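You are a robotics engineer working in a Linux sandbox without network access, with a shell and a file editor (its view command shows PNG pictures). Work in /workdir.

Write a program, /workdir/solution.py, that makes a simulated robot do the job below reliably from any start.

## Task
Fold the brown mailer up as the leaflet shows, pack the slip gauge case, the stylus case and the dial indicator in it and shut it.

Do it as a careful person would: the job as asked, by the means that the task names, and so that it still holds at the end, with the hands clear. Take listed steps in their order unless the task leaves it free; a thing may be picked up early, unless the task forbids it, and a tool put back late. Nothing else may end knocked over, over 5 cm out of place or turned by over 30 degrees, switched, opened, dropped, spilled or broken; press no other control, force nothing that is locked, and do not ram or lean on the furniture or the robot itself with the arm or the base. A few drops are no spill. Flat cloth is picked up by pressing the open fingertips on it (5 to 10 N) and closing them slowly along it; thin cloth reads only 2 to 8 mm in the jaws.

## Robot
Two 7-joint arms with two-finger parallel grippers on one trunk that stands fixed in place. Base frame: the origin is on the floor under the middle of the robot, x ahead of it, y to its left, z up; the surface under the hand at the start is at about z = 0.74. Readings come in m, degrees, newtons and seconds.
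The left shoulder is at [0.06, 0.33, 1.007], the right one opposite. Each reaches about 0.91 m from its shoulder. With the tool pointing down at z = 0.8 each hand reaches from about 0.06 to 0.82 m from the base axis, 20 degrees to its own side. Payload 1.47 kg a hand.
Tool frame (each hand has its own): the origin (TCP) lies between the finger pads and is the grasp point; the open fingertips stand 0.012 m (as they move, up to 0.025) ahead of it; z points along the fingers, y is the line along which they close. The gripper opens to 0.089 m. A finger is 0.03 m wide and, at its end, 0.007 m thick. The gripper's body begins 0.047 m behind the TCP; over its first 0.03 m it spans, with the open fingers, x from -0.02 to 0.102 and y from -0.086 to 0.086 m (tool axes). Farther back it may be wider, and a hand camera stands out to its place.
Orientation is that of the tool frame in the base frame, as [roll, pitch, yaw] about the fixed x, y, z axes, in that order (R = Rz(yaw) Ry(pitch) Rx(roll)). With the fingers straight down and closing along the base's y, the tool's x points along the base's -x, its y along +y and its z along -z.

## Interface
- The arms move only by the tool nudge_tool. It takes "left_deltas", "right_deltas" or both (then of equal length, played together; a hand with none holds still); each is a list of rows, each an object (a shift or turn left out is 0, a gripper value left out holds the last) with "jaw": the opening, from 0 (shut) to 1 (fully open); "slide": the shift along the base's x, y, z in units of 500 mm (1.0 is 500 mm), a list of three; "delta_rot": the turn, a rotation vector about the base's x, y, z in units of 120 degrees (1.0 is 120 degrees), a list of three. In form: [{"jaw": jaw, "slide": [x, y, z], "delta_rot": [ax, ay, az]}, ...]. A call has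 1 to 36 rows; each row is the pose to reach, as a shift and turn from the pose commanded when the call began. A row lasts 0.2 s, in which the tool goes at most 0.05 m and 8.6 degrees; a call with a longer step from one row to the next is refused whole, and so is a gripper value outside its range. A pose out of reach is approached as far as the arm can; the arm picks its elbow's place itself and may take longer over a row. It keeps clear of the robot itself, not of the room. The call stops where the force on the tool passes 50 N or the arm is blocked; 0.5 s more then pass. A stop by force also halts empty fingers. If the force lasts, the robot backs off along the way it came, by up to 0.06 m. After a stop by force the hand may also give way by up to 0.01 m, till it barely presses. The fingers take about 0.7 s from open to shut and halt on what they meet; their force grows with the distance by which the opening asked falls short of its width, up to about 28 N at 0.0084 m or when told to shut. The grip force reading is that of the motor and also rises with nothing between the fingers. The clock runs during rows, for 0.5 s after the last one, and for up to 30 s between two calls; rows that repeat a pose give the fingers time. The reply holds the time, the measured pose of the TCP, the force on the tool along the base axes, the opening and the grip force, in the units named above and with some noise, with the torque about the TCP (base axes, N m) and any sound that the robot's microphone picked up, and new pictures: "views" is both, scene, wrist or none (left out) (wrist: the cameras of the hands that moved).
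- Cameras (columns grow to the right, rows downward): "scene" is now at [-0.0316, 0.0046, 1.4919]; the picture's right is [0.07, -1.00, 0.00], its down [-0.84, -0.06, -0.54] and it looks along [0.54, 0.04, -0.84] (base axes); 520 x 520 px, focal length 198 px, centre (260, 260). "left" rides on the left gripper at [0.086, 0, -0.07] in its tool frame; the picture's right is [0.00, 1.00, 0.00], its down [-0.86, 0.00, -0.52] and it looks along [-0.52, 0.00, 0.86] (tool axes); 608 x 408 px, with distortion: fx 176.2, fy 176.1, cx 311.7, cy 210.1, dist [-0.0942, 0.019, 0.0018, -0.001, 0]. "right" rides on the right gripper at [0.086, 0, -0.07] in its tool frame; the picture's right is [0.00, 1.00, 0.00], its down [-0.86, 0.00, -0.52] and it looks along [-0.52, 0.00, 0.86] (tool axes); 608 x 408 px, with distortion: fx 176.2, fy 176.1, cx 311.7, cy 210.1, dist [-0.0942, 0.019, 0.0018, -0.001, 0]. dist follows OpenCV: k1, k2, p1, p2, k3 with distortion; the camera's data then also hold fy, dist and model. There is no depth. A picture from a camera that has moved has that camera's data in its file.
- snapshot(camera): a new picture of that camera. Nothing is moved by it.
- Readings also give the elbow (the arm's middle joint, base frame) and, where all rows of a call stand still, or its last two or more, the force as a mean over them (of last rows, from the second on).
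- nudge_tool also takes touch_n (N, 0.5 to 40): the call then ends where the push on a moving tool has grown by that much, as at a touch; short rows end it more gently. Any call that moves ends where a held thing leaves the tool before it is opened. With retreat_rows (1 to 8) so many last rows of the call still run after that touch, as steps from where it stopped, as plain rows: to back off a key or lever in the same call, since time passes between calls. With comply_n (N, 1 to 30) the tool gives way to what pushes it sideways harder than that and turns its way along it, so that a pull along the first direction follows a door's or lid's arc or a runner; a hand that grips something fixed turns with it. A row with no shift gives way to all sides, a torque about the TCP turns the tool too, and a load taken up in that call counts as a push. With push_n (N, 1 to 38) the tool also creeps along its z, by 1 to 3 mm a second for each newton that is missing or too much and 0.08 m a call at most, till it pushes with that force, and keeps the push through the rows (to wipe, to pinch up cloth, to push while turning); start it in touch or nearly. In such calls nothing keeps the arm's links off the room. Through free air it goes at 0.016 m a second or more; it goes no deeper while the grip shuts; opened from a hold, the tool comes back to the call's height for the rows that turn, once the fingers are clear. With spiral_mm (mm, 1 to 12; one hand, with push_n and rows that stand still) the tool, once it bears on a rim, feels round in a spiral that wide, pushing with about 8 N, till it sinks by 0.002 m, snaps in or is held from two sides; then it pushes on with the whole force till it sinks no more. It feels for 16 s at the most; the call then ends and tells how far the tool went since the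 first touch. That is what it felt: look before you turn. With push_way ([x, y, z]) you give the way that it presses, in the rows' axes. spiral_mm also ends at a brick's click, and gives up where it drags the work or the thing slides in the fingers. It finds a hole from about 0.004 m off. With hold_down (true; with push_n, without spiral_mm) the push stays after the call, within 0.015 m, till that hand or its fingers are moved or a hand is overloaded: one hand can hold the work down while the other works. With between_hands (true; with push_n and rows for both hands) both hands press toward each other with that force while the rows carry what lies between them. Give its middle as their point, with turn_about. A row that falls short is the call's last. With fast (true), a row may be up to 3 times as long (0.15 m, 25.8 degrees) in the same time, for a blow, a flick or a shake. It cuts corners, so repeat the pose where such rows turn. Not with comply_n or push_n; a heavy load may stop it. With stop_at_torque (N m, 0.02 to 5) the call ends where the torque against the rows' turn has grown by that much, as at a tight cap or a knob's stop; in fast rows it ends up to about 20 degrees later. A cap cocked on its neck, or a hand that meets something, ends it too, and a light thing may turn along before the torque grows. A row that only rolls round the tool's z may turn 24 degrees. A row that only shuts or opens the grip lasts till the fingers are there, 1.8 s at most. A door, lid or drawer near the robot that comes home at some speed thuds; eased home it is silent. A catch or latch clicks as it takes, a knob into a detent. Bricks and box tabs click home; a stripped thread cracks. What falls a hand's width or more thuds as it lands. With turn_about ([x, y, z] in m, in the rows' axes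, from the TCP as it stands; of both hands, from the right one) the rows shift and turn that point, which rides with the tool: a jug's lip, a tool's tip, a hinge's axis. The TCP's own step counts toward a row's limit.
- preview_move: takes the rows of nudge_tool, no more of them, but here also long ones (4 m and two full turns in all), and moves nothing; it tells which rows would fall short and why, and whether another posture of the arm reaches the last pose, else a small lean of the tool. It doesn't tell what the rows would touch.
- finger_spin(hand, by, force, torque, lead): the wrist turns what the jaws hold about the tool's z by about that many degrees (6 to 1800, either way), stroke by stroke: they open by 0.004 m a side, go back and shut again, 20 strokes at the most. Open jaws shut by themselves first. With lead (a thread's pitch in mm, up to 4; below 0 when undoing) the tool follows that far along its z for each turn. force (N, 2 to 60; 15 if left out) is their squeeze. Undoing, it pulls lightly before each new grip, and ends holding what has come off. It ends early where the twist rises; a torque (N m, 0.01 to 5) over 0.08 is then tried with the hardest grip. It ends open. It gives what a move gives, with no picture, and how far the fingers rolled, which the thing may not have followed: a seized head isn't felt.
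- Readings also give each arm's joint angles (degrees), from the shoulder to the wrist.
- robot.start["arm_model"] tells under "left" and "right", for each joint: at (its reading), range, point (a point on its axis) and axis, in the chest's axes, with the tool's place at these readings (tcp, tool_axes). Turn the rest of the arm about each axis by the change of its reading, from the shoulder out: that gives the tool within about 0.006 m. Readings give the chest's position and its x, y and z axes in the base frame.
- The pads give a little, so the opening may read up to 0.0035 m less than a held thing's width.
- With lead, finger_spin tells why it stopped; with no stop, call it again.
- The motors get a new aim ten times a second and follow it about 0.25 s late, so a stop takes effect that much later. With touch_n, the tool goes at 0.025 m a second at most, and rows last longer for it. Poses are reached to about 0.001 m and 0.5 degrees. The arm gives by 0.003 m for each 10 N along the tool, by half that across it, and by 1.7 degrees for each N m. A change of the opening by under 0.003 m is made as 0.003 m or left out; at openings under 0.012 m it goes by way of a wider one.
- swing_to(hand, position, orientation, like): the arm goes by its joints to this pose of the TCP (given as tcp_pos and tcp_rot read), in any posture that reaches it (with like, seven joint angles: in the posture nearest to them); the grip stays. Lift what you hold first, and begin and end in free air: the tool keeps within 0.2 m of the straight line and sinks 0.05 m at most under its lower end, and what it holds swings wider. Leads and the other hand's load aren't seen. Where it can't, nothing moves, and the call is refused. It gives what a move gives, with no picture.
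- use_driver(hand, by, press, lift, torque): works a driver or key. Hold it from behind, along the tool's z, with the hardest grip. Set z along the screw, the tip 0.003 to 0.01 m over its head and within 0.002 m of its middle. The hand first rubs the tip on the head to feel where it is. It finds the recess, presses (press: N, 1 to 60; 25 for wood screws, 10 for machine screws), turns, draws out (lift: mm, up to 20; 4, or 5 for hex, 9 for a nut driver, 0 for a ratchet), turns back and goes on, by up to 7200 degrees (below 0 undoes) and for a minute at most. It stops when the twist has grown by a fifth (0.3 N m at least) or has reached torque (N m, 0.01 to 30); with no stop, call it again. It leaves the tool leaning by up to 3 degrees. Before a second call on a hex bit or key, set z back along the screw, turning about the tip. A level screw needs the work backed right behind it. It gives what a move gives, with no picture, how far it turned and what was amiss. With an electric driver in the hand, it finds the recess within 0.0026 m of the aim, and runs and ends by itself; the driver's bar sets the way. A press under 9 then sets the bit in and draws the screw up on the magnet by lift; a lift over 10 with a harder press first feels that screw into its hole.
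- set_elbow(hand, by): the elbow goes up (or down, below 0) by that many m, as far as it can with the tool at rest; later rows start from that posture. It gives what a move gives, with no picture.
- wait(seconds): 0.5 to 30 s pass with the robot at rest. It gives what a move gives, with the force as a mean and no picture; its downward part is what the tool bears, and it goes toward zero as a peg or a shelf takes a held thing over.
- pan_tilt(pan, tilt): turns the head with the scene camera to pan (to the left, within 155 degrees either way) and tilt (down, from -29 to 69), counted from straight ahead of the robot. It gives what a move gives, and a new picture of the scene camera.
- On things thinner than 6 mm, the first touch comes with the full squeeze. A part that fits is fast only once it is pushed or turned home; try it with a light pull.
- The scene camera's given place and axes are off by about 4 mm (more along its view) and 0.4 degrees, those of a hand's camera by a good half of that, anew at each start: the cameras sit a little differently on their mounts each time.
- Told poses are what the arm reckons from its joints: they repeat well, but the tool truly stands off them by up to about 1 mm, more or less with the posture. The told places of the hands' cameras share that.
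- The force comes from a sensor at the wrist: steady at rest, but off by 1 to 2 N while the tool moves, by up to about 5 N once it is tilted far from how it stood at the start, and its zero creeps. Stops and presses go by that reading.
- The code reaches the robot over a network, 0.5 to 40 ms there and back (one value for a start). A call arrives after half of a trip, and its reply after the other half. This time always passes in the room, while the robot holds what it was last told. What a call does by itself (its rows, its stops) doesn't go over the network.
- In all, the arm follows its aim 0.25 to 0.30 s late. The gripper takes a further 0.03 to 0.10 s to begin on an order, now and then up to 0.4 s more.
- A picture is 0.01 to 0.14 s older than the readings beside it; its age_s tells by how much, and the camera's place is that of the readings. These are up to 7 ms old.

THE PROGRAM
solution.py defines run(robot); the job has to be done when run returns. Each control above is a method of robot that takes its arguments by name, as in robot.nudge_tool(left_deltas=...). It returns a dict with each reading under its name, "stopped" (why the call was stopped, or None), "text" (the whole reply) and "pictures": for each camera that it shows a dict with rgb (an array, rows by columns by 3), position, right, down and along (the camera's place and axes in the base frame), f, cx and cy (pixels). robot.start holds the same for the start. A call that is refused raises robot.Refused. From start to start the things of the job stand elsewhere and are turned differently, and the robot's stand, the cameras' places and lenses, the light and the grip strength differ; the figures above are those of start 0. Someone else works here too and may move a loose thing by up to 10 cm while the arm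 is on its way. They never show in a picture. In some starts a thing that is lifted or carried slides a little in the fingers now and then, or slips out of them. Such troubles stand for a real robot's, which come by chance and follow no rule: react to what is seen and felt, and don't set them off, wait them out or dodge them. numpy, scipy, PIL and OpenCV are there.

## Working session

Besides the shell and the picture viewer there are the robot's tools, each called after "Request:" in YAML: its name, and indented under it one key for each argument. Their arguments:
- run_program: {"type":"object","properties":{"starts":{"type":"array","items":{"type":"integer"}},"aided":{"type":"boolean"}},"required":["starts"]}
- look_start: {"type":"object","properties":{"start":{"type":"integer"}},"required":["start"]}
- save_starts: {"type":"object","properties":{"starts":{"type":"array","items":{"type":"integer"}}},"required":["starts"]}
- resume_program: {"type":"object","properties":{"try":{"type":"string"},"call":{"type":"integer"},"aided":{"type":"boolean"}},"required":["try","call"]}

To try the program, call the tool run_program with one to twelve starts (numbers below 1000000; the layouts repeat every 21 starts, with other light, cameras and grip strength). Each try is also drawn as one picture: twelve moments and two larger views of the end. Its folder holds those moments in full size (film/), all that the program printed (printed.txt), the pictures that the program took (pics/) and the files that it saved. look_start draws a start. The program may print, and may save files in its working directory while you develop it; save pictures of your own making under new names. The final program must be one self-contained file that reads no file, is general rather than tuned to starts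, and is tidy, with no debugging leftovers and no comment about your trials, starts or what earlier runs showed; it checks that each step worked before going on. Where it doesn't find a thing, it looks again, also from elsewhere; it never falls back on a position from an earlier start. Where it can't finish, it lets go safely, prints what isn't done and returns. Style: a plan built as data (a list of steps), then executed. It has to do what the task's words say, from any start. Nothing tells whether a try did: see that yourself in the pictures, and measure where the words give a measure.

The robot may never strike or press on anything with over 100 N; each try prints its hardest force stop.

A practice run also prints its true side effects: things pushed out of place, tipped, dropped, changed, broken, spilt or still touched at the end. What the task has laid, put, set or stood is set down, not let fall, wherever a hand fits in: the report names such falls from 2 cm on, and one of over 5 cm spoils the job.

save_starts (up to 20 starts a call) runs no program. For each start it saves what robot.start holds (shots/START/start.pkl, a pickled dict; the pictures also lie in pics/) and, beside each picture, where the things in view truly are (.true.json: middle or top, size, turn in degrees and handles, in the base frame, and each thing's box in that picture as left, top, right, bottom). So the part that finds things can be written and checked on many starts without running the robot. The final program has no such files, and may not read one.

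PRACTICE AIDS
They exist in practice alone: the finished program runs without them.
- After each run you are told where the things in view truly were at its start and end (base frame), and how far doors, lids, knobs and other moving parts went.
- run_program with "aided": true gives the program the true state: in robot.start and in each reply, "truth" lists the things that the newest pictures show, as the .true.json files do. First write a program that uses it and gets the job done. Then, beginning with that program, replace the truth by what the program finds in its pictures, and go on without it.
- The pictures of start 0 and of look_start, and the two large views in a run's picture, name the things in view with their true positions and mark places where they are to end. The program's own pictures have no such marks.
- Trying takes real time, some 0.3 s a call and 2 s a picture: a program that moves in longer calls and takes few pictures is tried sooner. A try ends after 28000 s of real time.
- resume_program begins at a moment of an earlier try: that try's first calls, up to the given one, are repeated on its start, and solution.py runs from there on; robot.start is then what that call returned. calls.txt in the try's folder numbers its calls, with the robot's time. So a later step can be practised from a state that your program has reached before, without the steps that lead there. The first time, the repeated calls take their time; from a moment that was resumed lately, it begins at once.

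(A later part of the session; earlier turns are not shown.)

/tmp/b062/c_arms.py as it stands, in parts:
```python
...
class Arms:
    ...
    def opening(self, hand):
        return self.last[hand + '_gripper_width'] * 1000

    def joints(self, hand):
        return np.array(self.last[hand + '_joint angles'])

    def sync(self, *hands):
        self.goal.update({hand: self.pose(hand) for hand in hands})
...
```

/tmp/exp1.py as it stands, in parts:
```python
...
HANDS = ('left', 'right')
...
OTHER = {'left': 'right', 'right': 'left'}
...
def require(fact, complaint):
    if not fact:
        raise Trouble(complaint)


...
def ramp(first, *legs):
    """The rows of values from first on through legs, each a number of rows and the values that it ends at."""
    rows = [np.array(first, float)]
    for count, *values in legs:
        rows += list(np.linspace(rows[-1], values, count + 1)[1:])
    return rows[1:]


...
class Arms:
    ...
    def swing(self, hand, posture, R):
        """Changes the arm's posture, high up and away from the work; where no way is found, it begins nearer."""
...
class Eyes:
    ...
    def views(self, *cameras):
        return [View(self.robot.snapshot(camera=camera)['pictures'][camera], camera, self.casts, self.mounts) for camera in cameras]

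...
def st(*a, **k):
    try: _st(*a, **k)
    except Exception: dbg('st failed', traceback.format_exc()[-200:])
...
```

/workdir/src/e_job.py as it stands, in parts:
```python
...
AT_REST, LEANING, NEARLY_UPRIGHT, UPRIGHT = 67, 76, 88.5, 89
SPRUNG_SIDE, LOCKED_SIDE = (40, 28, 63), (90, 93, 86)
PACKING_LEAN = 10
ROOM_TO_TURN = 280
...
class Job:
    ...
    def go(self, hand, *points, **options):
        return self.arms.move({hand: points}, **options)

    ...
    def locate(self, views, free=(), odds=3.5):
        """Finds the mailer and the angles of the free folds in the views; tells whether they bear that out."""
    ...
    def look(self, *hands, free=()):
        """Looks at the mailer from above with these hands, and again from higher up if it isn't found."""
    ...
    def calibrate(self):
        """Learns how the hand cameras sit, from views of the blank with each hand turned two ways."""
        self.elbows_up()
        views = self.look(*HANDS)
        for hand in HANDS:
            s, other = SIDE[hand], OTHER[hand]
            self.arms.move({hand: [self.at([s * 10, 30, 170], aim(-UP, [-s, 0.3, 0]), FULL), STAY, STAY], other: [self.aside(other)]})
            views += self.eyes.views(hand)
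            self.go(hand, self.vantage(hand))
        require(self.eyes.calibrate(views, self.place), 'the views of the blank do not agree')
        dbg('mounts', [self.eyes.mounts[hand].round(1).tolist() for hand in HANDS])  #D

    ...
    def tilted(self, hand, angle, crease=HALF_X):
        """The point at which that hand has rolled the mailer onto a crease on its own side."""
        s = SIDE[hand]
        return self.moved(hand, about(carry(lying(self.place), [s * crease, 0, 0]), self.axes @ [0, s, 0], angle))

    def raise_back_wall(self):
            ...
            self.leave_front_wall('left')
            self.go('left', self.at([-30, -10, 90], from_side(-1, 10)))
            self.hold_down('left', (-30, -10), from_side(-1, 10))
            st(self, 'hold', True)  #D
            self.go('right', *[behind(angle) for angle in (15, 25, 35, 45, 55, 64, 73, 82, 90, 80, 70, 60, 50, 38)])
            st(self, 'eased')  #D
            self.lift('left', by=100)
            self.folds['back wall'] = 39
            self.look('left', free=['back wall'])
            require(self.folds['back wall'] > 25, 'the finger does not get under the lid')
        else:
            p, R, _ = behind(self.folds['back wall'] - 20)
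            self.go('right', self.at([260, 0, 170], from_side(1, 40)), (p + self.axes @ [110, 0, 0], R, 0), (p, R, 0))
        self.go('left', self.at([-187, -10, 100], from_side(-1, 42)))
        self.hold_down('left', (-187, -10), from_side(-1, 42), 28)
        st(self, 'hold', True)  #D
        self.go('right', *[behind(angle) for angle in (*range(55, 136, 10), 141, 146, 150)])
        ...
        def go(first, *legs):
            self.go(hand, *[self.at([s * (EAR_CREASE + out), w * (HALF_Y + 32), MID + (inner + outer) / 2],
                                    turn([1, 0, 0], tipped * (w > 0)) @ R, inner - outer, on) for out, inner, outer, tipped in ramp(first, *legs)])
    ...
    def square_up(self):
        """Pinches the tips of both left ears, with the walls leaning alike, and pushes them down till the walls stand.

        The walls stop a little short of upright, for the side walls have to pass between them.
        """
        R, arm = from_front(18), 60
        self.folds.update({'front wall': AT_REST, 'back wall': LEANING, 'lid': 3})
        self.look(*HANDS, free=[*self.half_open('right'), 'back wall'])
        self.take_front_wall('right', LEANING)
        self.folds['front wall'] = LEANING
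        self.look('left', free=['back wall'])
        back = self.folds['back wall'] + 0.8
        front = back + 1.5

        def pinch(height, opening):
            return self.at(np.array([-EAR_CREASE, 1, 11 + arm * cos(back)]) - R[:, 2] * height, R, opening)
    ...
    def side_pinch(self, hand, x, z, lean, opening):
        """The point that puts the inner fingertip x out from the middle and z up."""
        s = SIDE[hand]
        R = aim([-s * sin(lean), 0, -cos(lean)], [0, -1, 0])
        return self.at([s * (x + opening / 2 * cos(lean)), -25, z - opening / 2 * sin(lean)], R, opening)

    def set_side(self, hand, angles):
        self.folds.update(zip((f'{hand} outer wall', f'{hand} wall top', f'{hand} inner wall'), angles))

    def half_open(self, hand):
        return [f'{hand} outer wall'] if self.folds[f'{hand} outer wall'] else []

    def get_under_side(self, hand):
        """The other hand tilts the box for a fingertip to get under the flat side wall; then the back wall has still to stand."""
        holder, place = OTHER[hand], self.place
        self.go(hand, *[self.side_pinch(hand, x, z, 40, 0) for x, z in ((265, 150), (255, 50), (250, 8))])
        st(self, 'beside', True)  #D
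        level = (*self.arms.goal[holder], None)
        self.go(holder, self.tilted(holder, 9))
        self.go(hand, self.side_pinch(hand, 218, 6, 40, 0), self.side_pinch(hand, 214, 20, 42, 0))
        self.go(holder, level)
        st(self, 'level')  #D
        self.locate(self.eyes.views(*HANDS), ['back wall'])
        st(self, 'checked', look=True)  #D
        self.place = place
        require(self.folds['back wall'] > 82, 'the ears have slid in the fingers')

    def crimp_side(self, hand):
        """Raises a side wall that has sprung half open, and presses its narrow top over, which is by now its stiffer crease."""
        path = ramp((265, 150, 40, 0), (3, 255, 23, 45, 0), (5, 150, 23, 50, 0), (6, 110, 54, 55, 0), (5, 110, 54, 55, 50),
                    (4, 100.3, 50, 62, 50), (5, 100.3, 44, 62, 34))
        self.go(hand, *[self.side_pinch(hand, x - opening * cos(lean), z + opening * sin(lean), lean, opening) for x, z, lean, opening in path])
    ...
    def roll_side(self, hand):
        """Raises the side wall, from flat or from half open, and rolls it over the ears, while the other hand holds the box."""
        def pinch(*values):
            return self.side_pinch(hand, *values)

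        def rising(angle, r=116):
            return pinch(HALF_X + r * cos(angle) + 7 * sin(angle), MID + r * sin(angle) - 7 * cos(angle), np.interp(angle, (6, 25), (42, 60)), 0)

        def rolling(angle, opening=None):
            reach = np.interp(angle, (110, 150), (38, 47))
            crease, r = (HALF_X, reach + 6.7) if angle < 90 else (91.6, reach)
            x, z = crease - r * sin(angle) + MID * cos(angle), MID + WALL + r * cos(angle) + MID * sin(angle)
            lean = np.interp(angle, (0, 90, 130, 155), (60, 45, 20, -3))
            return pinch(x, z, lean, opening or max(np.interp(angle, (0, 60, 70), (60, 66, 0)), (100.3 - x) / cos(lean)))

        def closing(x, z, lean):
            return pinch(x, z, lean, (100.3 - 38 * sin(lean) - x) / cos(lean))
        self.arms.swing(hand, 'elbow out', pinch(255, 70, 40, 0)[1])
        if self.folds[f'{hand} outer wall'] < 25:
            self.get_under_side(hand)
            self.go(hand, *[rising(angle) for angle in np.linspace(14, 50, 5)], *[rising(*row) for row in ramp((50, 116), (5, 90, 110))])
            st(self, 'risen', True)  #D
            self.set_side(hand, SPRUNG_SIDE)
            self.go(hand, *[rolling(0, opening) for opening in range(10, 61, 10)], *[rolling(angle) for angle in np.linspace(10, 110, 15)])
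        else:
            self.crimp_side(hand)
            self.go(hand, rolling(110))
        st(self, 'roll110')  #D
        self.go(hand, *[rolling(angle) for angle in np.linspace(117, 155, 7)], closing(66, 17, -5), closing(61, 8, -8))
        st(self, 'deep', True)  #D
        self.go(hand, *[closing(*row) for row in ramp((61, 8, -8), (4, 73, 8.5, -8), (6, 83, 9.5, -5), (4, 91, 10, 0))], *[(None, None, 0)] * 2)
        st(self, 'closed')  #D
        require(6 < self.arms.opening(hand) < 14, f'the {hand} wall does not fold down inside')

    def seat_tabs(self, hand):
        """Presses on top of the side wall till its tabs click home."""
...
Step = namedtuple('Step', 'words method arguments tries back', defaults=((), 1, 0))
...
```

Request:
resume_program:
  try: "066_start209"
  call: 265
  aided: true

```text
start 209: the program ran to its end; ended at 472 s after 18 calls; force stops 1, the hardest at 55 N; side effects: none; picture: runs/068_start209/film.png
truly, at the start (base frame, m): brown mailer middle [0.605, -0.089, 0.741], turned 54.0 degrees; slip gauge case middle [0.407, -0.362, 0.749], turned -168.0 degrees; brown mailer inside top [0.602, -0.087, 0.743], turned 54.0 degrees; stylus case middle [0.589, -0.384, 0.748], turned 68.0 degrees; dial indicator middle [0.439, 0.321, 0.748], turned -124.0 degrees; brown mailer right lid wing middle [0.52, 0.111, 0.741], turned to 0.0 degrees (shut 90.0, open 0.0); brown mailer lid middle [0.454, 0.021, 0.741], turned to -0.0 degrees (shut 90.0, open 0.0); brown mailer right back ear middle [0.602, 0.065, 0.741], turned to 0.0 degrees (shut 90.0, open 0.0); brown mailer tuck flap middle [0.383, 0.074, 0.741], turned to -0.0 degrees (shut 90.0, open 0.0); brown mailer back wall middle [0.529, -0.033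, 0.741], turned to -0.0 degrees (shut 90.0, open 0.0); brown mailer left inner wall middle [0.485, -0.252, 0.741], turned to 0.0 degrees (shut 90.0, open 0.0); brown mailer right outer wall middle [0.682, 0.017, 0.741], turned to 0.0 degrees (shut 90.0, open 0.0); brown mailer left lid wing middle [0.388, -0.068, 0.741], turned to 0.0 degrees (shut 90.0, open 0.0); brown mailer left wall top middle [0.506, -0.224, 0.741], turned to 0.0 degrees (shut 90.0, open 0.0); brown mailer right wall top middle [0.703, 0.046, 0.741], turned to 0.0 degrees (shut 90.0, open 0.0); brown mailer left outer wall middle [0.527, -0.195, 0.741], turned to 0.0 degrees (shut 90.0, open 0.0)
truly, at the end (base frame, m): brown mailer middle [0.495, 0.01, 0.741], turned -89.0 degrees; slip gauge case middle [0.426, -0.482, 0.749], turned -64.0 degrees; brown mailer inside top [0.499, 0.01, 0.743], turned -89.0 degrees; stylus case middle [0.575, -0.481, 0.748], turned 125.0 degrees; dial indicator middle [0.463, 0.46, 0.748], turned 143.0 degrees; brown mailer right inner wall middle [0.496, -0.103, 0.816], turned to 66.5 degrees (shut 90.0, open 0.0); brown mailer right lid wing middle [0.579, -0.101, 0.865], turned to -1.1 degrees (shut 90.0, open 0.0); brown mailer left lid wing middle [0.577, 0.122, 0.865], turned to -1.2 degrees (shut 90.0, open 0.0); brown mailer tuck flap middle [0.591, 0.011, 0.952], turned to 0.0 degrees (shut 90.0, open 0.0); brown mailer lid middle [0.578, 0.01, 0.865], turned to 2.1 degrees (shut 90.0, open 0.0); brown mailer left front ear middle [0.447, 0.103, 0.781], turned to 91.4 degrees (shut 90.0, open 0.0); brown mailer right front ear middle [0.448, -0.088, 0.781], turned to 85.2 degrees (shut 90.0, open 0.0); brown mailer right outer wall middle [0.497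, -0.109, 0.767], turned to 51.3 degrees (shut 90.0, open 0.0); brown mailer left back ear middle [0.535, 0.104, 0.777], turned to 91.2 degrees (shut 90.0, open 0.0); brown mailer front wall middle [0.422, 0.009, 0.771], turned to 67.5 degrees (shut 90.0, open 0.0); brown mailer left outer wall middle [0.494, 0.141, 0.742], turned to 0.5 degrees (shut 90.0, open 0.0)
truly, parts that move: brown mailer right lid wing turns from 90 (shut) to 0 (open) degrees: 0 at the start, -4.4 to 0 on the way, -1.1 at the end; brown mailer lid turns from 90 (shut) to 0 (open) degrees: -0 at the start, -0 to 2.8 on the way, 2.1 at the end; brown mailer right back ear turns from 90 (shut) to 0 (open) degrees: 0 at the start, 0 to 120.8 on the way, 120.8 at the end; brown mailer tuck flap turns from 90 (shut) to 0 (open) degrees: -0 at the start, -0 to -0 on the way, 0 at the end; brown mailer back wall turns from 90 (shut) to 0 (open) degrees: -0 at the start, -0 to 87.3 on the way, 79.4 at the end; brown mailer left inner wall turns from 90 (shut) to 0 (open) degrees: 0 at the start, 0 to 0.5 on the way, 0.5 at the end; brown mailer right outer wall turns from 90 (shut) to 0 (open) degrees: 0 at the start, 0 to 90.5 on the way, 51.3 at the end; brown mailer left lid wing turns from 90 (shut) to 0 (open) degrees: 0 at the start, -1.3 to 0 on the way, -1.2 at the end
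Could not roll the right wall over its ears: stopped in row 8 (right hand): the force on the tool passed its limit at 55 N (the readings are from after the stop); the commanded pose is now the measured one.
Not done: roll the right wall over its ears; click the right tabs home; take hold of the right wall; roll the left wall over its ears; click the left tabs home; let go of the right wall; bring the elbows up; pack the slip gauge case; pack the stylus case; pack the dial indicator; take hold of the wings; fold the wings in; take hold of the tuck flap; fold the tuck flap; shut the lid; make sure that the lid stays shut.
```

```bash
cd /workdir/runs/068_start209; cat log.txt | cut -c1-220
```

```text
== 8 roll the right wall over its ears call 233 t442 real 80
SWING right elbow out [ -98.   66.  126.  118.  -18.   82. -143.] [ -96.2   68.2  126.9  118.4  -20.    83.  -140.9] 447.4 None
astride t456 L(-99,-1,11)F(-2,-0,0)w3q[24,18,4,135,-42,15,-113] R(92,-25,59)F(0,-0,3)w34q[-79,94,73,136,-52,35,-153] B(-5,-2,2;0) lbe=90 lfe=90 rbe=89 row=82 rwt=34 
crimped 10 t458 L(-99,-1,11)F(-1,0,0)w3 R(93,-25,50)F(0,-0,6)w34 B(-5,-1,2;0) lbe=90 lfe=90 rbe=89 riw=79 row=79 rwt=43 
crimped 20 t460 L(-99,-1,11)F(-1,1,0)w3 R(91,-25,49)F(0,-1,20)w37 B(-5,-1,2;0) lbe=90 lfe=90 rbe=89 rfe=90 riw=83 row=80 rwt=40 
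crimped 30 t462 L(-99,-1,11)F(-2,1,0)w3 R(91,-25,48)F(3,-3,30)w38 B(-5,-1,2;0) lbe=90 lfe=90 rfe=90 riw=87 row=81 rwt=38 
  astray right [ -0.2   0.  -10.8] 1.3 10.9 462.7
eased t463 L(-99,-1,11)F(-2,-0,1)w3 R(91,-25,48)F(-3,1,10)w36 B(-4,-1,2;0) lbe=90 lfe=90 rbe=89 rfe=89 riw=88 row=81 rwt=38 
roll110 t464 L(-99,-2,9)F(-0,-0,0)w3 R(79,-24,43)F(3,-0,12)w55 B(-4,-2,2;0) fw=92 lbe=90 lfe=90 rbe=114 rfe=89 riw=81 row=83 rwt=34 
STOP stopped in row 8 (right hand): the force on the tool passed its limit at 55 N (the readings are from after the stop); the commanded pose is now the measured one
FAILED space(117, 155, 7)], closing(66, 17, -5), closing(61, 8, -8))
    ~~~~~~~^^^^^^^^^^^^^^^^^^^^^^^^^^^^^^^^^^^^^^^^^^^^^^^^^^^^^^^^^^^^^^^^^^^^^^^^^^^^^^^^^^^^^^^^^^^^^^^^^^^^^^^^
  File "solution.py", line 730, in go
    return self.arms.move({hand: points}, **options)
           ~~~~~~~~~~~~~~^^^^^^^^^^^^^^^^^^^^^^^^^^^
  File "solution.py", line 385, in move
    require('touch_n' in options, stopped)
    ~~~~~~~^^^^^^^^^^^^^^^^^^^^^^^^^^^^^^^
  File "solution.py", line 28, in require
    raise Trouble(complaint)
<run_path>.Trouble: stopped in row 8 (right hand): the force on the tool passed its limit at 55 N (the readings are from after the stop); the commanded pose is now the measured one

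failed t466 L(-103,-0,9)F(-4,1,1)w3q[23,18,4,135,-41,14,-114] R(70,-23,53)F(2,-1,12)w39q[-44,50,79,125,-57,54,-113] B(-9,0,2;0) fw=92 rbe=121 rfe=96 riw=108 rlw=-4 row=90 rwt=9 
  astray left [-0.6 -4.2 -0.9] 0.3 1.1 467.7
  astray right [-0.3 -1.9 -2.8] 1.1 1.0 467.7
END real 159
```

```bash
cd /workdir/src && cp e_job.py /tmp/e_job_with_crimp.py && python3 - <<'E'
s = open('e_job.py').read()
a = s.index("    def set_side(self, hand, angles):"); b = s.index("        def pinch(*values):\n            return self.side_pinch(hand, *values)")
s = s[:a] + '''    def get_under_side(self, hand):
        """The other hand tilts the box for a fingertip to get under the side wall; then the back wall has still to stand."""
        holder, place = OTHER[hand], self.place
        self.arms.swing(hand, 'elbow out', self.side_pinch(hand, 255, 70, 40, 0)[1])
        self.go(hand, *[self.side_pinch(hand, x, z, 40, 0) for x, z in ((265, 150), (255, 50), (250, 8))])
        st(self, 'beside', True)  #D
        level = (*self.arms.goal[holder], None)
        self.go(holder, self.tilted(holder, 9))
        self.go(hand, self.side_pinch(hand, 218, 6, 40, 0), self.side_pinch(hand, 214, 20, 42, 0))
        self.go(holder, level)
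        st(self, 'level')  #D
        self.locate(self.eyes.views(*HANDS), ['back wall'])
        st(self, 'checked', look=True)  #D
        self.place = place
        require(self.folds['back wall'] > 82, 'the ears have slid in the fingers')

    def roll_side(self, hand):
        """Raises the side wall and rolls it over the ears, while the other hand holds the box."""
''' + s[b:]
a = s.index("        self.arms.swing(hand, 'elbow out', pinch(255, 70, 40, 0)[1])"); b = s.index("        st(self, 'roll110')  #D")
s = s[:a] + '''        self.go(hand, *[rising(angle) for angle in np.linspace(14, 50, 5)], *[rising(*row) for row in ramp((50, 116), (5, 90, 110))])
        st(self, 'risen', True)  #D
        self.go(hand, *[rolling(0, opening) for opening in range(10, 61, 10)], *[rolling(angle) for angle in np.linspace(10, 110, 15)])
''' + s[b:]
s = s.replace("free=[*self.half_open('right'), 'back wall']", "free=['back wall']")
s = s.replace("SPRUNG_SIDE, LOCKED_SIDE = (40, 28, 63), (90, 93, 86)\n", "")
open('e_job.py', 'w').write(s)
E
diff /tmp/b062/e_job.py e_job.py
```

```text
483,485c483,497
<     def roll_side(self, hand):
<         """Raises the side wall, rolls it over the ears and snaps it in, while the other hand holds the box."""
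<         holder = OTHER[hand]
---
>     def get_under_side(self, hand):
>         """The other hand tilts the box for a fingertip to get under the side wall; then the back wall has still to stand."""
>         holder, place = OTHER[hand], self.place
>         self.arms.swing(hand, 'elbow out', self.side_pinch(hand, 255, 70, 40, 0)[1])
>         self.go(hand, *[self.side_pinch(hand, x, z, 40, 0) for x, z in ((265, 150), (255, 50), (250, 8))])
>         st(self, 'beside', True)  #D
>         level = (*self.arms.goal[holder], None)
>         self.go(holder, self.tilted(holder, 9))
>         self.go(hand, self.side_pinch(hand, 218, 6, 40, 0), self.side_pinch(hand, 214, 20, 42, 0))
>         self.go(holder, level)
>         st(self, 'level')  #D
>         self.locate(self.eyes.views(*HANDS), ['back wall'])
>         st(self, 'checked', look=True)  #D
>         self.place = place
>         require(self.folds['back wall'] > 82, 'the ears have slid in the fingers')
486a499,500
>     def roll_side(self, hand):
>         """Raises the side wall and rolls it over the ears, while the other hand holds the box."""
502,509d515
<         self.arms.swing(hand, 'elbow out', pinch(255, 70, 40, 0)[1])
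<         self.go(hand, pinch(265, 150, 40, 0), pinch(255, 50, 40, 0), pinch(250, 8, 40, 0))
<         st(self, 'beside', True)  #D
<         level = (*self.arms.goal[holder], None)
<         self.go(holder, self.tilted(holder, 9))
<         self.go(hand, pinch(218, 6, 40, 0), pinch(214, 20, 42, 0))
<         self.go(holder, level)
<         st(self, 'level')  #D
519d524
<         self.folds.update({'front wall': UPRIGHT, 'back wall': UPRIGHT, f'{hand} outer wall': 90, f'{hand} wall top': 93, f'{hand} inner wall': 86})
530a536,537
>                 self.set_side(hand, LOCKED_SIDE)
>                 self.folds.update({'front wall': UPRIGHT, 'back wall': UPRIGHT})
541a549,555
>     def change_hold(self):
>         """The right hand takes the box over from the left one, or from where it stands."""
>         if self.arms.opening('left') > 8:
>             self.look(*HANDS, free=self.half_open('left'))
>         self.take_side('right')
>         self.leave_side('left')
> 
827c841,842
< Step = namedtuple('Step', 'words method arguments tries', defaults=((), 1))
---
> # After a trouble the plan goes back by so many steps, as long as the step has tries left.
> Step = namedtuple('Step', 'words method arguments tries back', defaults=((), 1, 0))
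836,843c851,857
<     Step('set the walls square', Job.square_up, tries=4),
<     Step('roll the right wall over its ears', Job.roll_side, ['right']),
<     Step('click the right tabs home', Job.seat_tabs, ['right']),
<     Step('take hold of the right wall', Job.take_side, ['right']),
<     Step('let go of the left ears', Job.leave_side, ['left']),
<     Step('roll the left wall over its ears', Job.roll_side, ['left']),
<     Step('click the left tabs home', Job.seat_tabs, ['left']),
<     Step('let go of the right wall', Job.leave_side, ['right']),
---
>     Step('set the walls square', Job.square_up, tries=6),
>     Step('roll the right wall over its ears', Job.roll_side, ['right'], tries=4, back=1),
>     Step('click the right tabs home', Job.seat_tabs, ['right'], tries=3, back=2),
>     Step('take hold of the right wall', Job.change_hold, tries=3),
>     Step('roll the left wall over its ears', Job.roll_side, ['left'], tries=4, back=1),
>     Step('click the left tabs home', Job.seat_tabs, ['left'], tries=3, back=2),
>     Step('let go of the right wall', Job.leave_side, ['right'], tries=2),
```

```bash
cd /workdir/src && python3 - <<'E'
s = open('e_job.py').read()
s = s.replace('''                self.set_side(hand, LOCKED_SIDE)
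                self.folds.update({'front wall': UPRIGHT, 'back wall': UPRIGHT})
''', '')
s = s.replace('''        require(6 < self.arms.opening(hand) < 14, f'the {hand} wall does not fold down inside')
''', '''        require(6 < self.arms.opening(hand) < 14, f'the {hand} wall does not fold down inside')
        self.folds.update({'front wall': UPRIGHT, 'back wall': UPRIGHT, f'{hand} outer wall': 90, f'{hand} wall top': 93, f'{hand} inner wall': 86})
''')
s = s.replace("self.look(*HANDS, free=self.half_open('left'))", "self.look(*HANDS)")
a = s.index("    Step('roll the right wall over its ears'"); b = s.index("    Step('let go of the right wall'")
s = s[:a] + '''    Step('get under the right wall', Job.get_under_side, ['right'], tries=4, back=1),
    Step('roll the right wall over its ears', Job.roll_side, ['right']),
    Step('click the right tabs home', Job.seat_tabs, ['right']),
    Step('take hold of the right wall', Job.change_hold, tries=3),
    Step('get under the left wall', Job.get_under_side, ['left'], tries=3, back=1),
    Step('roll the left wall over its ears', Job.roll_side, ['left']),
    Step('click the left tabs home', Job.seat_tabs, ['left']),
''' + s[b:]
open('e_job.py', 'w').write(s)
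s = open('c_arms.py').read()
s = s.replace('''    def joints(self, hand):
        return np.array(self.last[hand + '_joint angles'])

''', '''    def joints(self, hand): return np.array(self.last[hand + '_joint angles'])  #D
''')
open('c_arms.py', 'w').write(s)
E
sed -n 483,545p e_job.py; cat /workdir/dev/sum.py; ./mk.sh
```

```text
    def get_under_side(self, hand):
        """The other hand tilts the box for a fingertip to get under the side wall; then the back wall has still to stand."""
        holder, place = OTHER[hand], self.place
        self.arms.swing(hand, 'elbow out', self.side_pinch(hand, 255, 70, 40, 0)[1])
        self.go(hand, *[self.side_pinch(hand, x, z, 40, 0) for x, z in ((265, 150), (255, 50), (250, 8))])
        st(self, 'beside', True)  #D
        level = (*self.arms.goal[holder], None)
        self.go(holder, self.tilted(holder, 9))
        self.go(hand, self.side_pinch(hand, 218, 6, 40, 0), self.side_pinch(hand, 214, 20, 42, 0))
        self.go(holder, level)
        st(self, 'level')  #D
        self.locate(self.eyes.views(*HANDS), ['back wall'])
        st(self, 'checked', look=True)  #D
        self.place = place
        require(self.folds['back wall'] > 82, 'the ears have slid in the fingers')

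    def roll_side(self, hand):
        """Raises the side wall and rolls it over the ears, while the other hand holds the box."""
        def pinch(*values):
            return self.side_pinch(hand, *values)

        def rising(angle, r=116):
            return pinch(HALF_X + r * cos(angle) + 7 * sin(angle), MID + r * sin(angle) - 7 * cos(angle), np.interp(angle, (6, 25), (42, 60)), 0)

        def rolling(angle, opening=None):
            reach = np.interp(angle, (110, 150), (38, 47))
            crease, r = (HALF_X, reach + 6.7) if angle < 90 else (91.6, reach)
            x, z = crease - r * sin(angle) + MID * cos(angle), MID + WALL + r * cos(angle) + MID * sin(angle)
            lean = np.interp(angle, (0, 90, 130, 155), (60, 45, 20, -3))
            return pinch(x, z, lean, opening or max(np.interp(angle, (0, 60, 70), (60, 66, 0)), (100.3 - x) / cos(lean)))

        def closing(x, z, lean):
            return pinch(x, z, lean, (100.3 - 38 * sin(lean) - x) / cos(lean))
        self.go(hand, *[rising(angle) for angle in np.linspace(14, 50, 5)], *[rising(*row) for row in ramp((50, 116), (5, 90, 110))])
        st(self, 'risen', True)  #D
        self.go(hand, *[rolling(0, opening) for opening in range(10, 61, 10)], *[rolling(angle) for angle in np.linspace(10, 110, 15)])
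        st(self, 'roll110')  #D
        self.go(hand, *[rolling(angle) for angle in np.linspace(117, 155, 7)], closing(66, 17, -5), closing(61, 8, -8))
        st(self, 'deep', True)  #D
        self.go(hand, *[closing(*row) for row in ramp((61, 8, -8), (4, 73, 8.5, -8), (6, 83, 9.5, -5), (4, 91, 10, 0))], *[(None, None, 0)] * 2)
        st(self, 'closed')  #D
        require(6 < self.arms.opening(hand) < 14, f'the {hand} wall does not fold down inside')
        self.folds.update({'front wall': UPRIGHT, 'back wall': UPRIGHT, f'{hand} outer wall': 90, f'{hand} wall top': 93, f'{hand} inner wall': 86})

    def seat_tabs(self, hand):
        """Presses on top of the side wall till its tabs click home."""
        s, R = SIDE[hand], from_front(0)
        self.go(hand, *[(None, None, 26)] * 2, self.at([s * 95, -20, 85], R, 26))
        for y, force in ((-20, 24), (15, 30), (-30, 30)):
            self.go(hand, self.at([s * 95, y, 85], R), STAY, self.at([s * 95, y, 72], R))
            self.press(hand, force, rows=6)
            st(self, 'pressed')  #D
            self.lift(hand, by=35)
            if self.arms.clicks >= 2 * sum(self.folds[f'{side} outer wall'] > 0 for side in HANDS):
                return
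        raise Trouble(f'the tabs of the {hand} wall do not click home')

    def take_side(self, hand):
        self.go(hand, self.side_pinch(hand, 82, 90, 0, 26), self.side_pinch(hand, 82, 35, 0, 26), (None, None, 0))
        st(self, 'side held', True)  #D
        require(6 < self.arms.opening(hand) < 14, f'the {hand} wall is not between the fingers')

    def leave_side(self, hand):
"""sum.py RUN [all|STEP..]: anomalies of each try of a run"""
import sys,glob,re
for d in sorted(glob.glob(f'/workdir/runs/{sys.argv[1]}*')):
    try: L=open(d+'/log.txt').read().split('\n')
    except OSError: continue
    print('##',d.split('/')[-1]); step=''; errs=[]; full=sys.argv[2:]; out=[]; fine=''; tb=False; prev=''
    for l in L:
        l=re.sub(r' [lr][bf]e=(89|90|91)\b','',l); q=re.findall(r'q\[([^]]*)\]',l)
        if l.startswith('=='): step=l.split()[1]; continue
        if 'all' in full or step in full: print(step,l[:210]); continue
        l=re.sub(r'q\[[^]]*\]','',l); show=False
        if l.startswith('FAILED'): tb=True
        if l.startswith('failed'): tb=False; show=True
        if tb: show='Trouble:' in l or 'Error' in l or 'Refused' in l
        if l.startswith('  fit'):
            w=l.split(); show=w[1]=='5' and step not in '01' or step not in '01' and int(w[-2])<4.5*int(w[-1])
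        if l.startswith(('looked','calibrated')):
            m=re.search(r'B\(([^,]*),([^,]*),',l); errs.append(f'{m[1]},{m[2]}' if m else '?')
        if l.startswith('   fine'): fine=re.search(r'\] \S+ (\[[^]]*\])',l)[1]
        if l.startswith(('STOP','  packed','site','END','end','Traceback','st failed','NOTE')) or 'None' in l and l.startswith(('  hover','  items')): show='left the tool' not in l or step in('1','16','17','18')
        if l.startswith('  astray'):
            v=[float(x) for x in re.search(r'\[([^]]*)\]',l)[1].split()]; show=not(v[2]<-4 and abs(v[0])<5 and abs(v[1])<5)
        if l.startswith(('parked','stroked t')) and step=='1': out.append(l[0])
        F=[[float(x) for x in f.split(',')] for f in re.findall(r'F\(([^)]*)\)',l)]
        if any(max(abs(f[0]),abs(f[1]))>(12 if f[2]>12 or step=='3' else 5) for f in F) or (l.startswith(('over','set ','inside','gripped','shoved')) and step!='3' and any(abs(f[2])>5 for f in F)): show=True
        m=re.search(r'B\(([^,]*),([^,]*),[^;]*;([^)]*)\)',l)
        if m and step not in('0','1') and (max(abs(float(m[1])),abs(float(m[2])))>(12 if step in'34' else 7 if step=='23' else 4) or abs(float(m[3]))>2): show=True
        if l.startswith('roll110') and not re.search(r'[lr]wt=(9\d|10\d)',l): show=True
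        if any(abs(float(x.split(',')[6]))>172 or abs(float(x.split(',')[0]))>170 for x in q): l+=' QLIM'; show=True
        if 'heard' in l and 'click, click' not in l: show=True
        if show: print(step,l[:190])
    print('moves',''.join(out),'walls',fine,'errs',' '.join(errs))
20:16:14
```

```bash
cd /workdir/dev && sed -i "s/('1','16','17','18')/('1','17','18','19')/; s/step=='23'/step=='24'/; s/if l.startswith(('looked','calibrated')):/if l.startswith('checked'): show=True\n        if l.startswith(('looked','calibrated')):/" sum.py && grep -n "checked" sum.py; tail -3 ../solution.py
```

```text
17:        if l.startswith('checked'): show=True
    try: _run(Spy(robot))
    except Exception: dbg(traceback.format_exc()[-1500:]); raise
    dbg('END real', round(time.time() - _T0))
```

Request:
run_program:
  starts: [218,219,220,221,222,223,224,225,226,227,228,229]
  aided: true

```text
start 218: the program ran to its end; ended at 647 s after 368 calls; force stops 0; side effects: none; picture: runs/069_start218/film.png
truly, at the start (base frame, m): brown mailer middle [0.46, 0.08, 0.741], turned -57.0 degrees; slip gauge case middle [0.344, -0.241, 0.749], turned 14.0 degrees; brown mailer inside top [0.463, 0.083, 0.743], turned -57.0 degrees; stylus case middle [0.541, -0.206, 0.748], turned 148.0 degrees; dial indicator middle [0.421, 0.407, 0.748], turned 74.0 degrees; brown mailer right front ear middle [0.448, -0.073, 0.741], turned to -0.0 degrees (shut 90.0, open 0.0); brown mailer left wall top middle [0.369, 0.221, 0.741], turned to 0.0 degrees (shut 90.0, open 0.0); brown mailer left inner wall middle [0.35, 0.25, 0.741], turned to 0.0 degrees (shut 90.0, open 0.0); brown mailer right wall top middle [0.55, -0.06, 0.741], turned to 0.0 degrees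 (shut 90.0, open 0.0); brown mailer right inner wall middle [0.569, -0.089, 0.741], turned to 0.0 degrees (shut 90.0, open 0.0); brown mailer left outer wall middle [0.389, 0.191, 0.741], turned to 0.0 degrees (shut 90.0, open 0.0); brown mailer right outer wall middle [0.53, -0.03, 0.741], turned to 0.0 degrees (shut 90.0, open 0.0); brown mailer left back ear middle [0.471, 0.234, 0.741], turned to 0.0 degrees (shut 90.0, open 0.0); brown mailer front wall middle [0.381, 0.03, 0.741], turned to 0.0 degrees (shut 90.0, open 0.0); brown mailer left front ear middle [0.315, 0.133, 0.741], turned to -0.0 degrees (shut 90.0, open 0.0); brown mailer left lid wing middle [0.557, 0.275, 0.741], turned to 0.0 degrees (shut 90.0, open 0.0)
truly, at the end (base frame, m): brown mailer left wall top middle [0.5, 0.085, 0.806], turned to 90.7 degrees (shut 90.0, open 0.0); brown mailer right wall top middle [0.499, -0.105, 0.806], turned to 91.7 degrees (shut 90.0, open 0.0); brown mailer left lid wing middle [0.501, 0.078, 0.78], turned to 89.0 degrees (shut 90.0, open 0.0); brown mailer left outer wall middle [0.5, 0.089, 0.774], turned to 89.6 degrees (shut 90.0, open 0.0); brown mailer right lid wing middle [0.499, -0.097, 0.78], turned to 89.1 degrees (shut 90.0, open 0.0); brown mailer left inner wall middle [0.5, 0.082, 0.774], turned to 88.6 degrees (shut 90.0, open 0.0); brown mailer right outer wall middle [0.498, -0.108, 0.774], turned to 89.6 degrees (shut 90.0, open 0.0); brown mailer right inner wall middle [0.499, -0.101, 0.774], turned to 87.7 degrees (shut 90.0, open 0.0); brown mailer lid middle [0.5, -0.01, 0.804], turned to 91.0 degrees (shut 90.0, open 0.0); brown mailer front wall middle [0.437, -0.009, 0.774], turned to 89.2 degrees (shut 90.0, open 0.0);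 brown mailer tuck flap middle [0.44, -0.009, 0.773], turned to 88.6 degrees (shut 90.0, open 0.0); brown mailer back wall middle [0.56, -0.01, 0.774], turned to 91.2 degrees (shut 90.0, open 0.0)
truly, parts that move: brown mailer right front ear turns from 90 (shut) to 0 (open) degrees: -0 at the start, -1 to 172 on the way, 89.6 at the end; brown mailer left wall top turns from 90 (shut) to 0 (open) degrees: 0 at the start, -0.7 to 98.3 on the way, 90.7 at the end; brown mailer left inner wall turns from 90 (shut) to 0 (open) degrees: 0 at the start, 0 to 109.6 on the way, 88.6 at the end; brown mailer right wall top turns from 90 (shut) to 0 (open) degrees: 0 at the start, 0 to 98.2 on the way, 91.7 at the end; brown mailer right inner wall turns from 90 (shut) to 0 (open) degrees: 0 at the start, 0 to 109.4 on the way, 87.7 at the end; brown mailer left outer wall turns from 90 (shut) to 0 (open) degrees: 0 at the start, -0.1 to 90.4 on the way, 89.6 at the end; brown mailer right outer wall turns from 90 (shut) to 0 (open) degrees: 0 at the start, -0.1 to 90.4 on the way, 89.6 at the end; brown mailer left back ear turns from 90 (shut) to 0 (open) degrees: 0 at the start, -6.6 to 172 on the way, 89.6 at the end
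Could not make room and slide the blank to the work place: the slip gauge case slipped out of the fingers.
Could not make room and slide the blank to the work place: the stylus case slipped out of the fingers.
The mailer is folded, packed and shut.

start 219: the program ran to its end; ended at 584 s after 336 calls; force stops 0; side effects: none; picture: runs/069_start219/film.png
truly, at the start (base frame, m): brown mailer middle [0.468, -0.032, 0.741], turned -106.0 degrees; slip gauge case middle [0.486, -0.341, 0.749], turned -47.0 degrees; brown mailer inside top [0.472, -0.033, 0.743], turned -106.0 degrees; stylus case middle [0.707, -0.271, 0.748], turned -86.0 degrees; dial indicator middle [0.556, 0.395, 0.748], turned 161.0 degrees; brown mailer left front ear middle [0.413, 0.112, 0.741], turned to -0.0 degrees (shut 90.0, open 0.0); brown mailer left wall top middle [0.515, 0.128, 0.741], turned to 0.0 degrees (shut 90.0, open 0.0); brown mailer left outer wall middle [0.505, 0.094, 0.741], turned to 0.0 degrees (shut 90.0, open 0.0); brown mailer left inner wall middle [0.525, 0.162, 0.741], turned to 0.0 degrees (shut 90.0, open 0.0); brown mailer front wall middle [0.378, -0.006, 0.741], turned to 0.0 degrees (shut 90.0, open 0.0); brown mailer left back ear middle [0.591, 0.06, 0.741], turned to 0.0 degrees (shut 90.0, open 0.0); brown mailer right inner wall middle [0.412, -0.226, 0.741], turned to 0.0 degrees (shut 90.0, open 0.0); brown mailer right wall top middle [0.422, -0.192, 0.741], turned to 0.0 degrees (shut 90.0, open 0.0); brown mailer right outer wall middle [0.432, -0.158, 0.741], turned to 0.0 degrees (shut 90.0, open 0.0); brown mailer back wall middle [0.559, -0.058, 0.741], turned to -0.0 degrees (shut 90.0, open 0.0); brown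 mailer right front ear middle [0.345, -0.124, 0.741], turned to -0.0 degrees (shut 90.0, open 0.0)
truly, at the end (base frame, m): brown mailer left wall top middle [0.497, 0.084, 0.806], turned to 91.1 degrees (shut 90.0, open 0.0); brown mailer right wall top middle [0.498, -0.106, 0.806], turned to 91.5 degrees (shut 90.0, open 0.0); brown mailer left lid wing middle [0.497, 0.076, 0.78], turned to 89.1 degrees (shut 90.0, open 0.0); brown mailer right lid wing middle [0.498, -0.099, 0.78], turned to 88.0 degrees (shut 90.0, open 0.0); brown mailer left outer wall middle [0.497, 0.087, 0.774], turned to 89.6 degrees (shut 90.0, open 0.0); brown mailer right outer wall middle [0.498, -0.11, 0.774], turned to 89.6 degrees (shut 90.0, open 0.0); brown mailer left inner wall middle [0.497, 0.08, 0.774], turned to 88.2 degrees (shut 90.0, open 0.0); brown mailer right inner wall middle [0.498, -0.103, 0.774], turned to 88.9 degrees (shut 90.0, open 0.0); brown mailer lid middle [0.497, -0.011, 0.804], turned to 91.0 degrees (shut 90.0, open 0.0); brown mailer front wall middle [0.435, -0.012, 0.774], turned to 89.2 degrees (shut 90.0, open 0.0); brown mailer tuck flap middle [0.438, -0.012, 0.773], turned to 88.6 degrees (shut 90.0, open 0.0); brown mailer back wall middle [0.558, -0.011, 0.774], turned to 91.2 degrees (shut 90.0, open 0.0)
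truly, parts that move: brown mailer left front ear turns from 90 (shut) to 0 (open) degrees: -0 at the start, -0.1 to 172 on the way, 89.5 at the end; brown mailer left wall top turns from 90 (shut) to 0 (open) degrees: 0 at the start, -0.7 to 99.3 on the way, 91.1 at the end; brown mailer left outer wall turns from 90 (shut) to 0 (open) degrees: 0 at the start, 0 to 90.4 on the way, 89.6 at the end; brown mailer left inner wall turns from 90 (shut) to 0 (open) degrees: 0 at the start, 0 to 109.9 on the way, 88.2 at the end; brown mailer front wall turns from 90 (shut) to 0 (open) degrees: 0 at the start, 0 to 134.1 on the way, 89.2 at the end; brown mailer left back ear turns from 90 (shut) to 0 (open) degrees: 0 at the start, -6.2 to 172 on the way, 89.6 at the end; brown mailer right inner wall turns from 90 (shut) to 0 (open) degrees: 0 at the start, 0 to 109.8 on the way, 88.9 at the end; brown mailer right wall top turns from 90 (shut) to 0 (open) degrees: 0 at the start, 0 to 98.4 on the way, 91.5 at the end
The mailer is folded, packed and shut.

start 220: the program ran to its end; ended at 589 s after 330 calls; force stops 0; side effects: none; picture: runs/069_start220/film.png
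truly, at the start (base frame, m): brown mailer middle [0.538, 0.05, 0.741], turned -105.0 degrees; slip gauge case middle [0.395, -0.307, 0.749], turned 161.0 degrees; brown mailer inside top [0.542, 0.049, 0.743], turned -105.0 degrees; stylus case middle [0.561, -0.338, 0.748], turned 43.0 degrees; dial indicator middle [0.404, 0.35, 0.748], turned 21.0 degrees; brown mailer right inner wall middle [0.485, -0.145, 0.741], turned to 0.0 degrees (shut 90.0, open 0.0); brown mailer right wall top middle [0.494, -0.111, 0.741], turned to 0.0 degrees (shut 90.0, open 0.0); brown mailer right outer wall middle [0.504, -0.076, 0.741], turned to 0.0 degrees (shut 90.0, open 0.0); brown mailer right front ear middle [0.416, -0.044, 0.741], turned to -0.0 degrees (shut 90.0, open 0.0); brown mailer left front ear middle [0.48, 0.193, 0.741], turned to -0.0 degrees (shut 90.0, open 0.0); brown mailer front wall middle [0.447, 0.075, 0.741], turned to 0.0 degrees (shut 90.0, open 0.0); brown mailer left outer wall middle [0.572, 0.177, 0.741], turned to 0.0 degrees (shut 90.0, open 0.0); brown mailer right back ear middle [0.595, -0.092, 0.741], turned to 0.0 degrees (shut 90.0, open 0.0); brown mailer left wall top middle [0.581, 0.211, 0.741], turned to 0.0 degrees (shut 90.0, open 0.0); brown mailer left inner wall middle [0.59, 0.246, 0.741], turned to 0.0 degrees (shut 90.0, open 0.0); brown mailer left back ear middle [0.659, 0.145, 0.741], turned to 0.0 degrees (shut 90.0, open 0.0)
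truly, at the end (base frame, m): brown mailer left wall top middle [0.495, 0.087, 0.806], turned to 91.0 degrees (shut 90.0, open 0.0); brown mailer right wall top middle [0.495, -0.104, 0.806], turned to 92.1 degrees (shut 90.0, open 0.0); brown mailer left lid wing middle [0.496, 0.079, 0.78], turned to 89.1 degrees (shut 90.0, open 0.0); brown mailer right lid wing middle [0.495, -0.096, 0.78], turned to 88.9 degrees (shut 90.0, open 0.0); brown mailer left outer wall middle [0.495, 0.09, 0.774], turned to 89.6 degrees (shut 90.0, open 0.0); brown mailer right outer wall middle [0.495, -0.107, 0.774], turned to 89.6 degrees (shut 90.0, open 0.0); brown mailer left inner wall middle [0.495, 0.083, 0.774], turned to 88.4 degrees (shut 90.0, open 0.0); brown mailer right inner wall middle [0.495, -0.1, 0.774], turned to 87.5 degrees (shut 90.0, open 0.0); brown mailer lid middle [0.495, -0.008, 0.804], turned to 91.1 degrees (shut 90.0, open 0.0); brown mailer front wall middle [0.433, -0.008, 0.774], turned to 89.2 degrees (shut 90.0, open 0.0); brown mailer tuck flap middle [0.436, -0.008, 0.773], turned to 88.6 degrees (shut 90.0, open 0.0); brown mailer back wall middle [0.556, -0.009, 0.774], turned to 91.2 degrees (shut 90.0, open 0.0)
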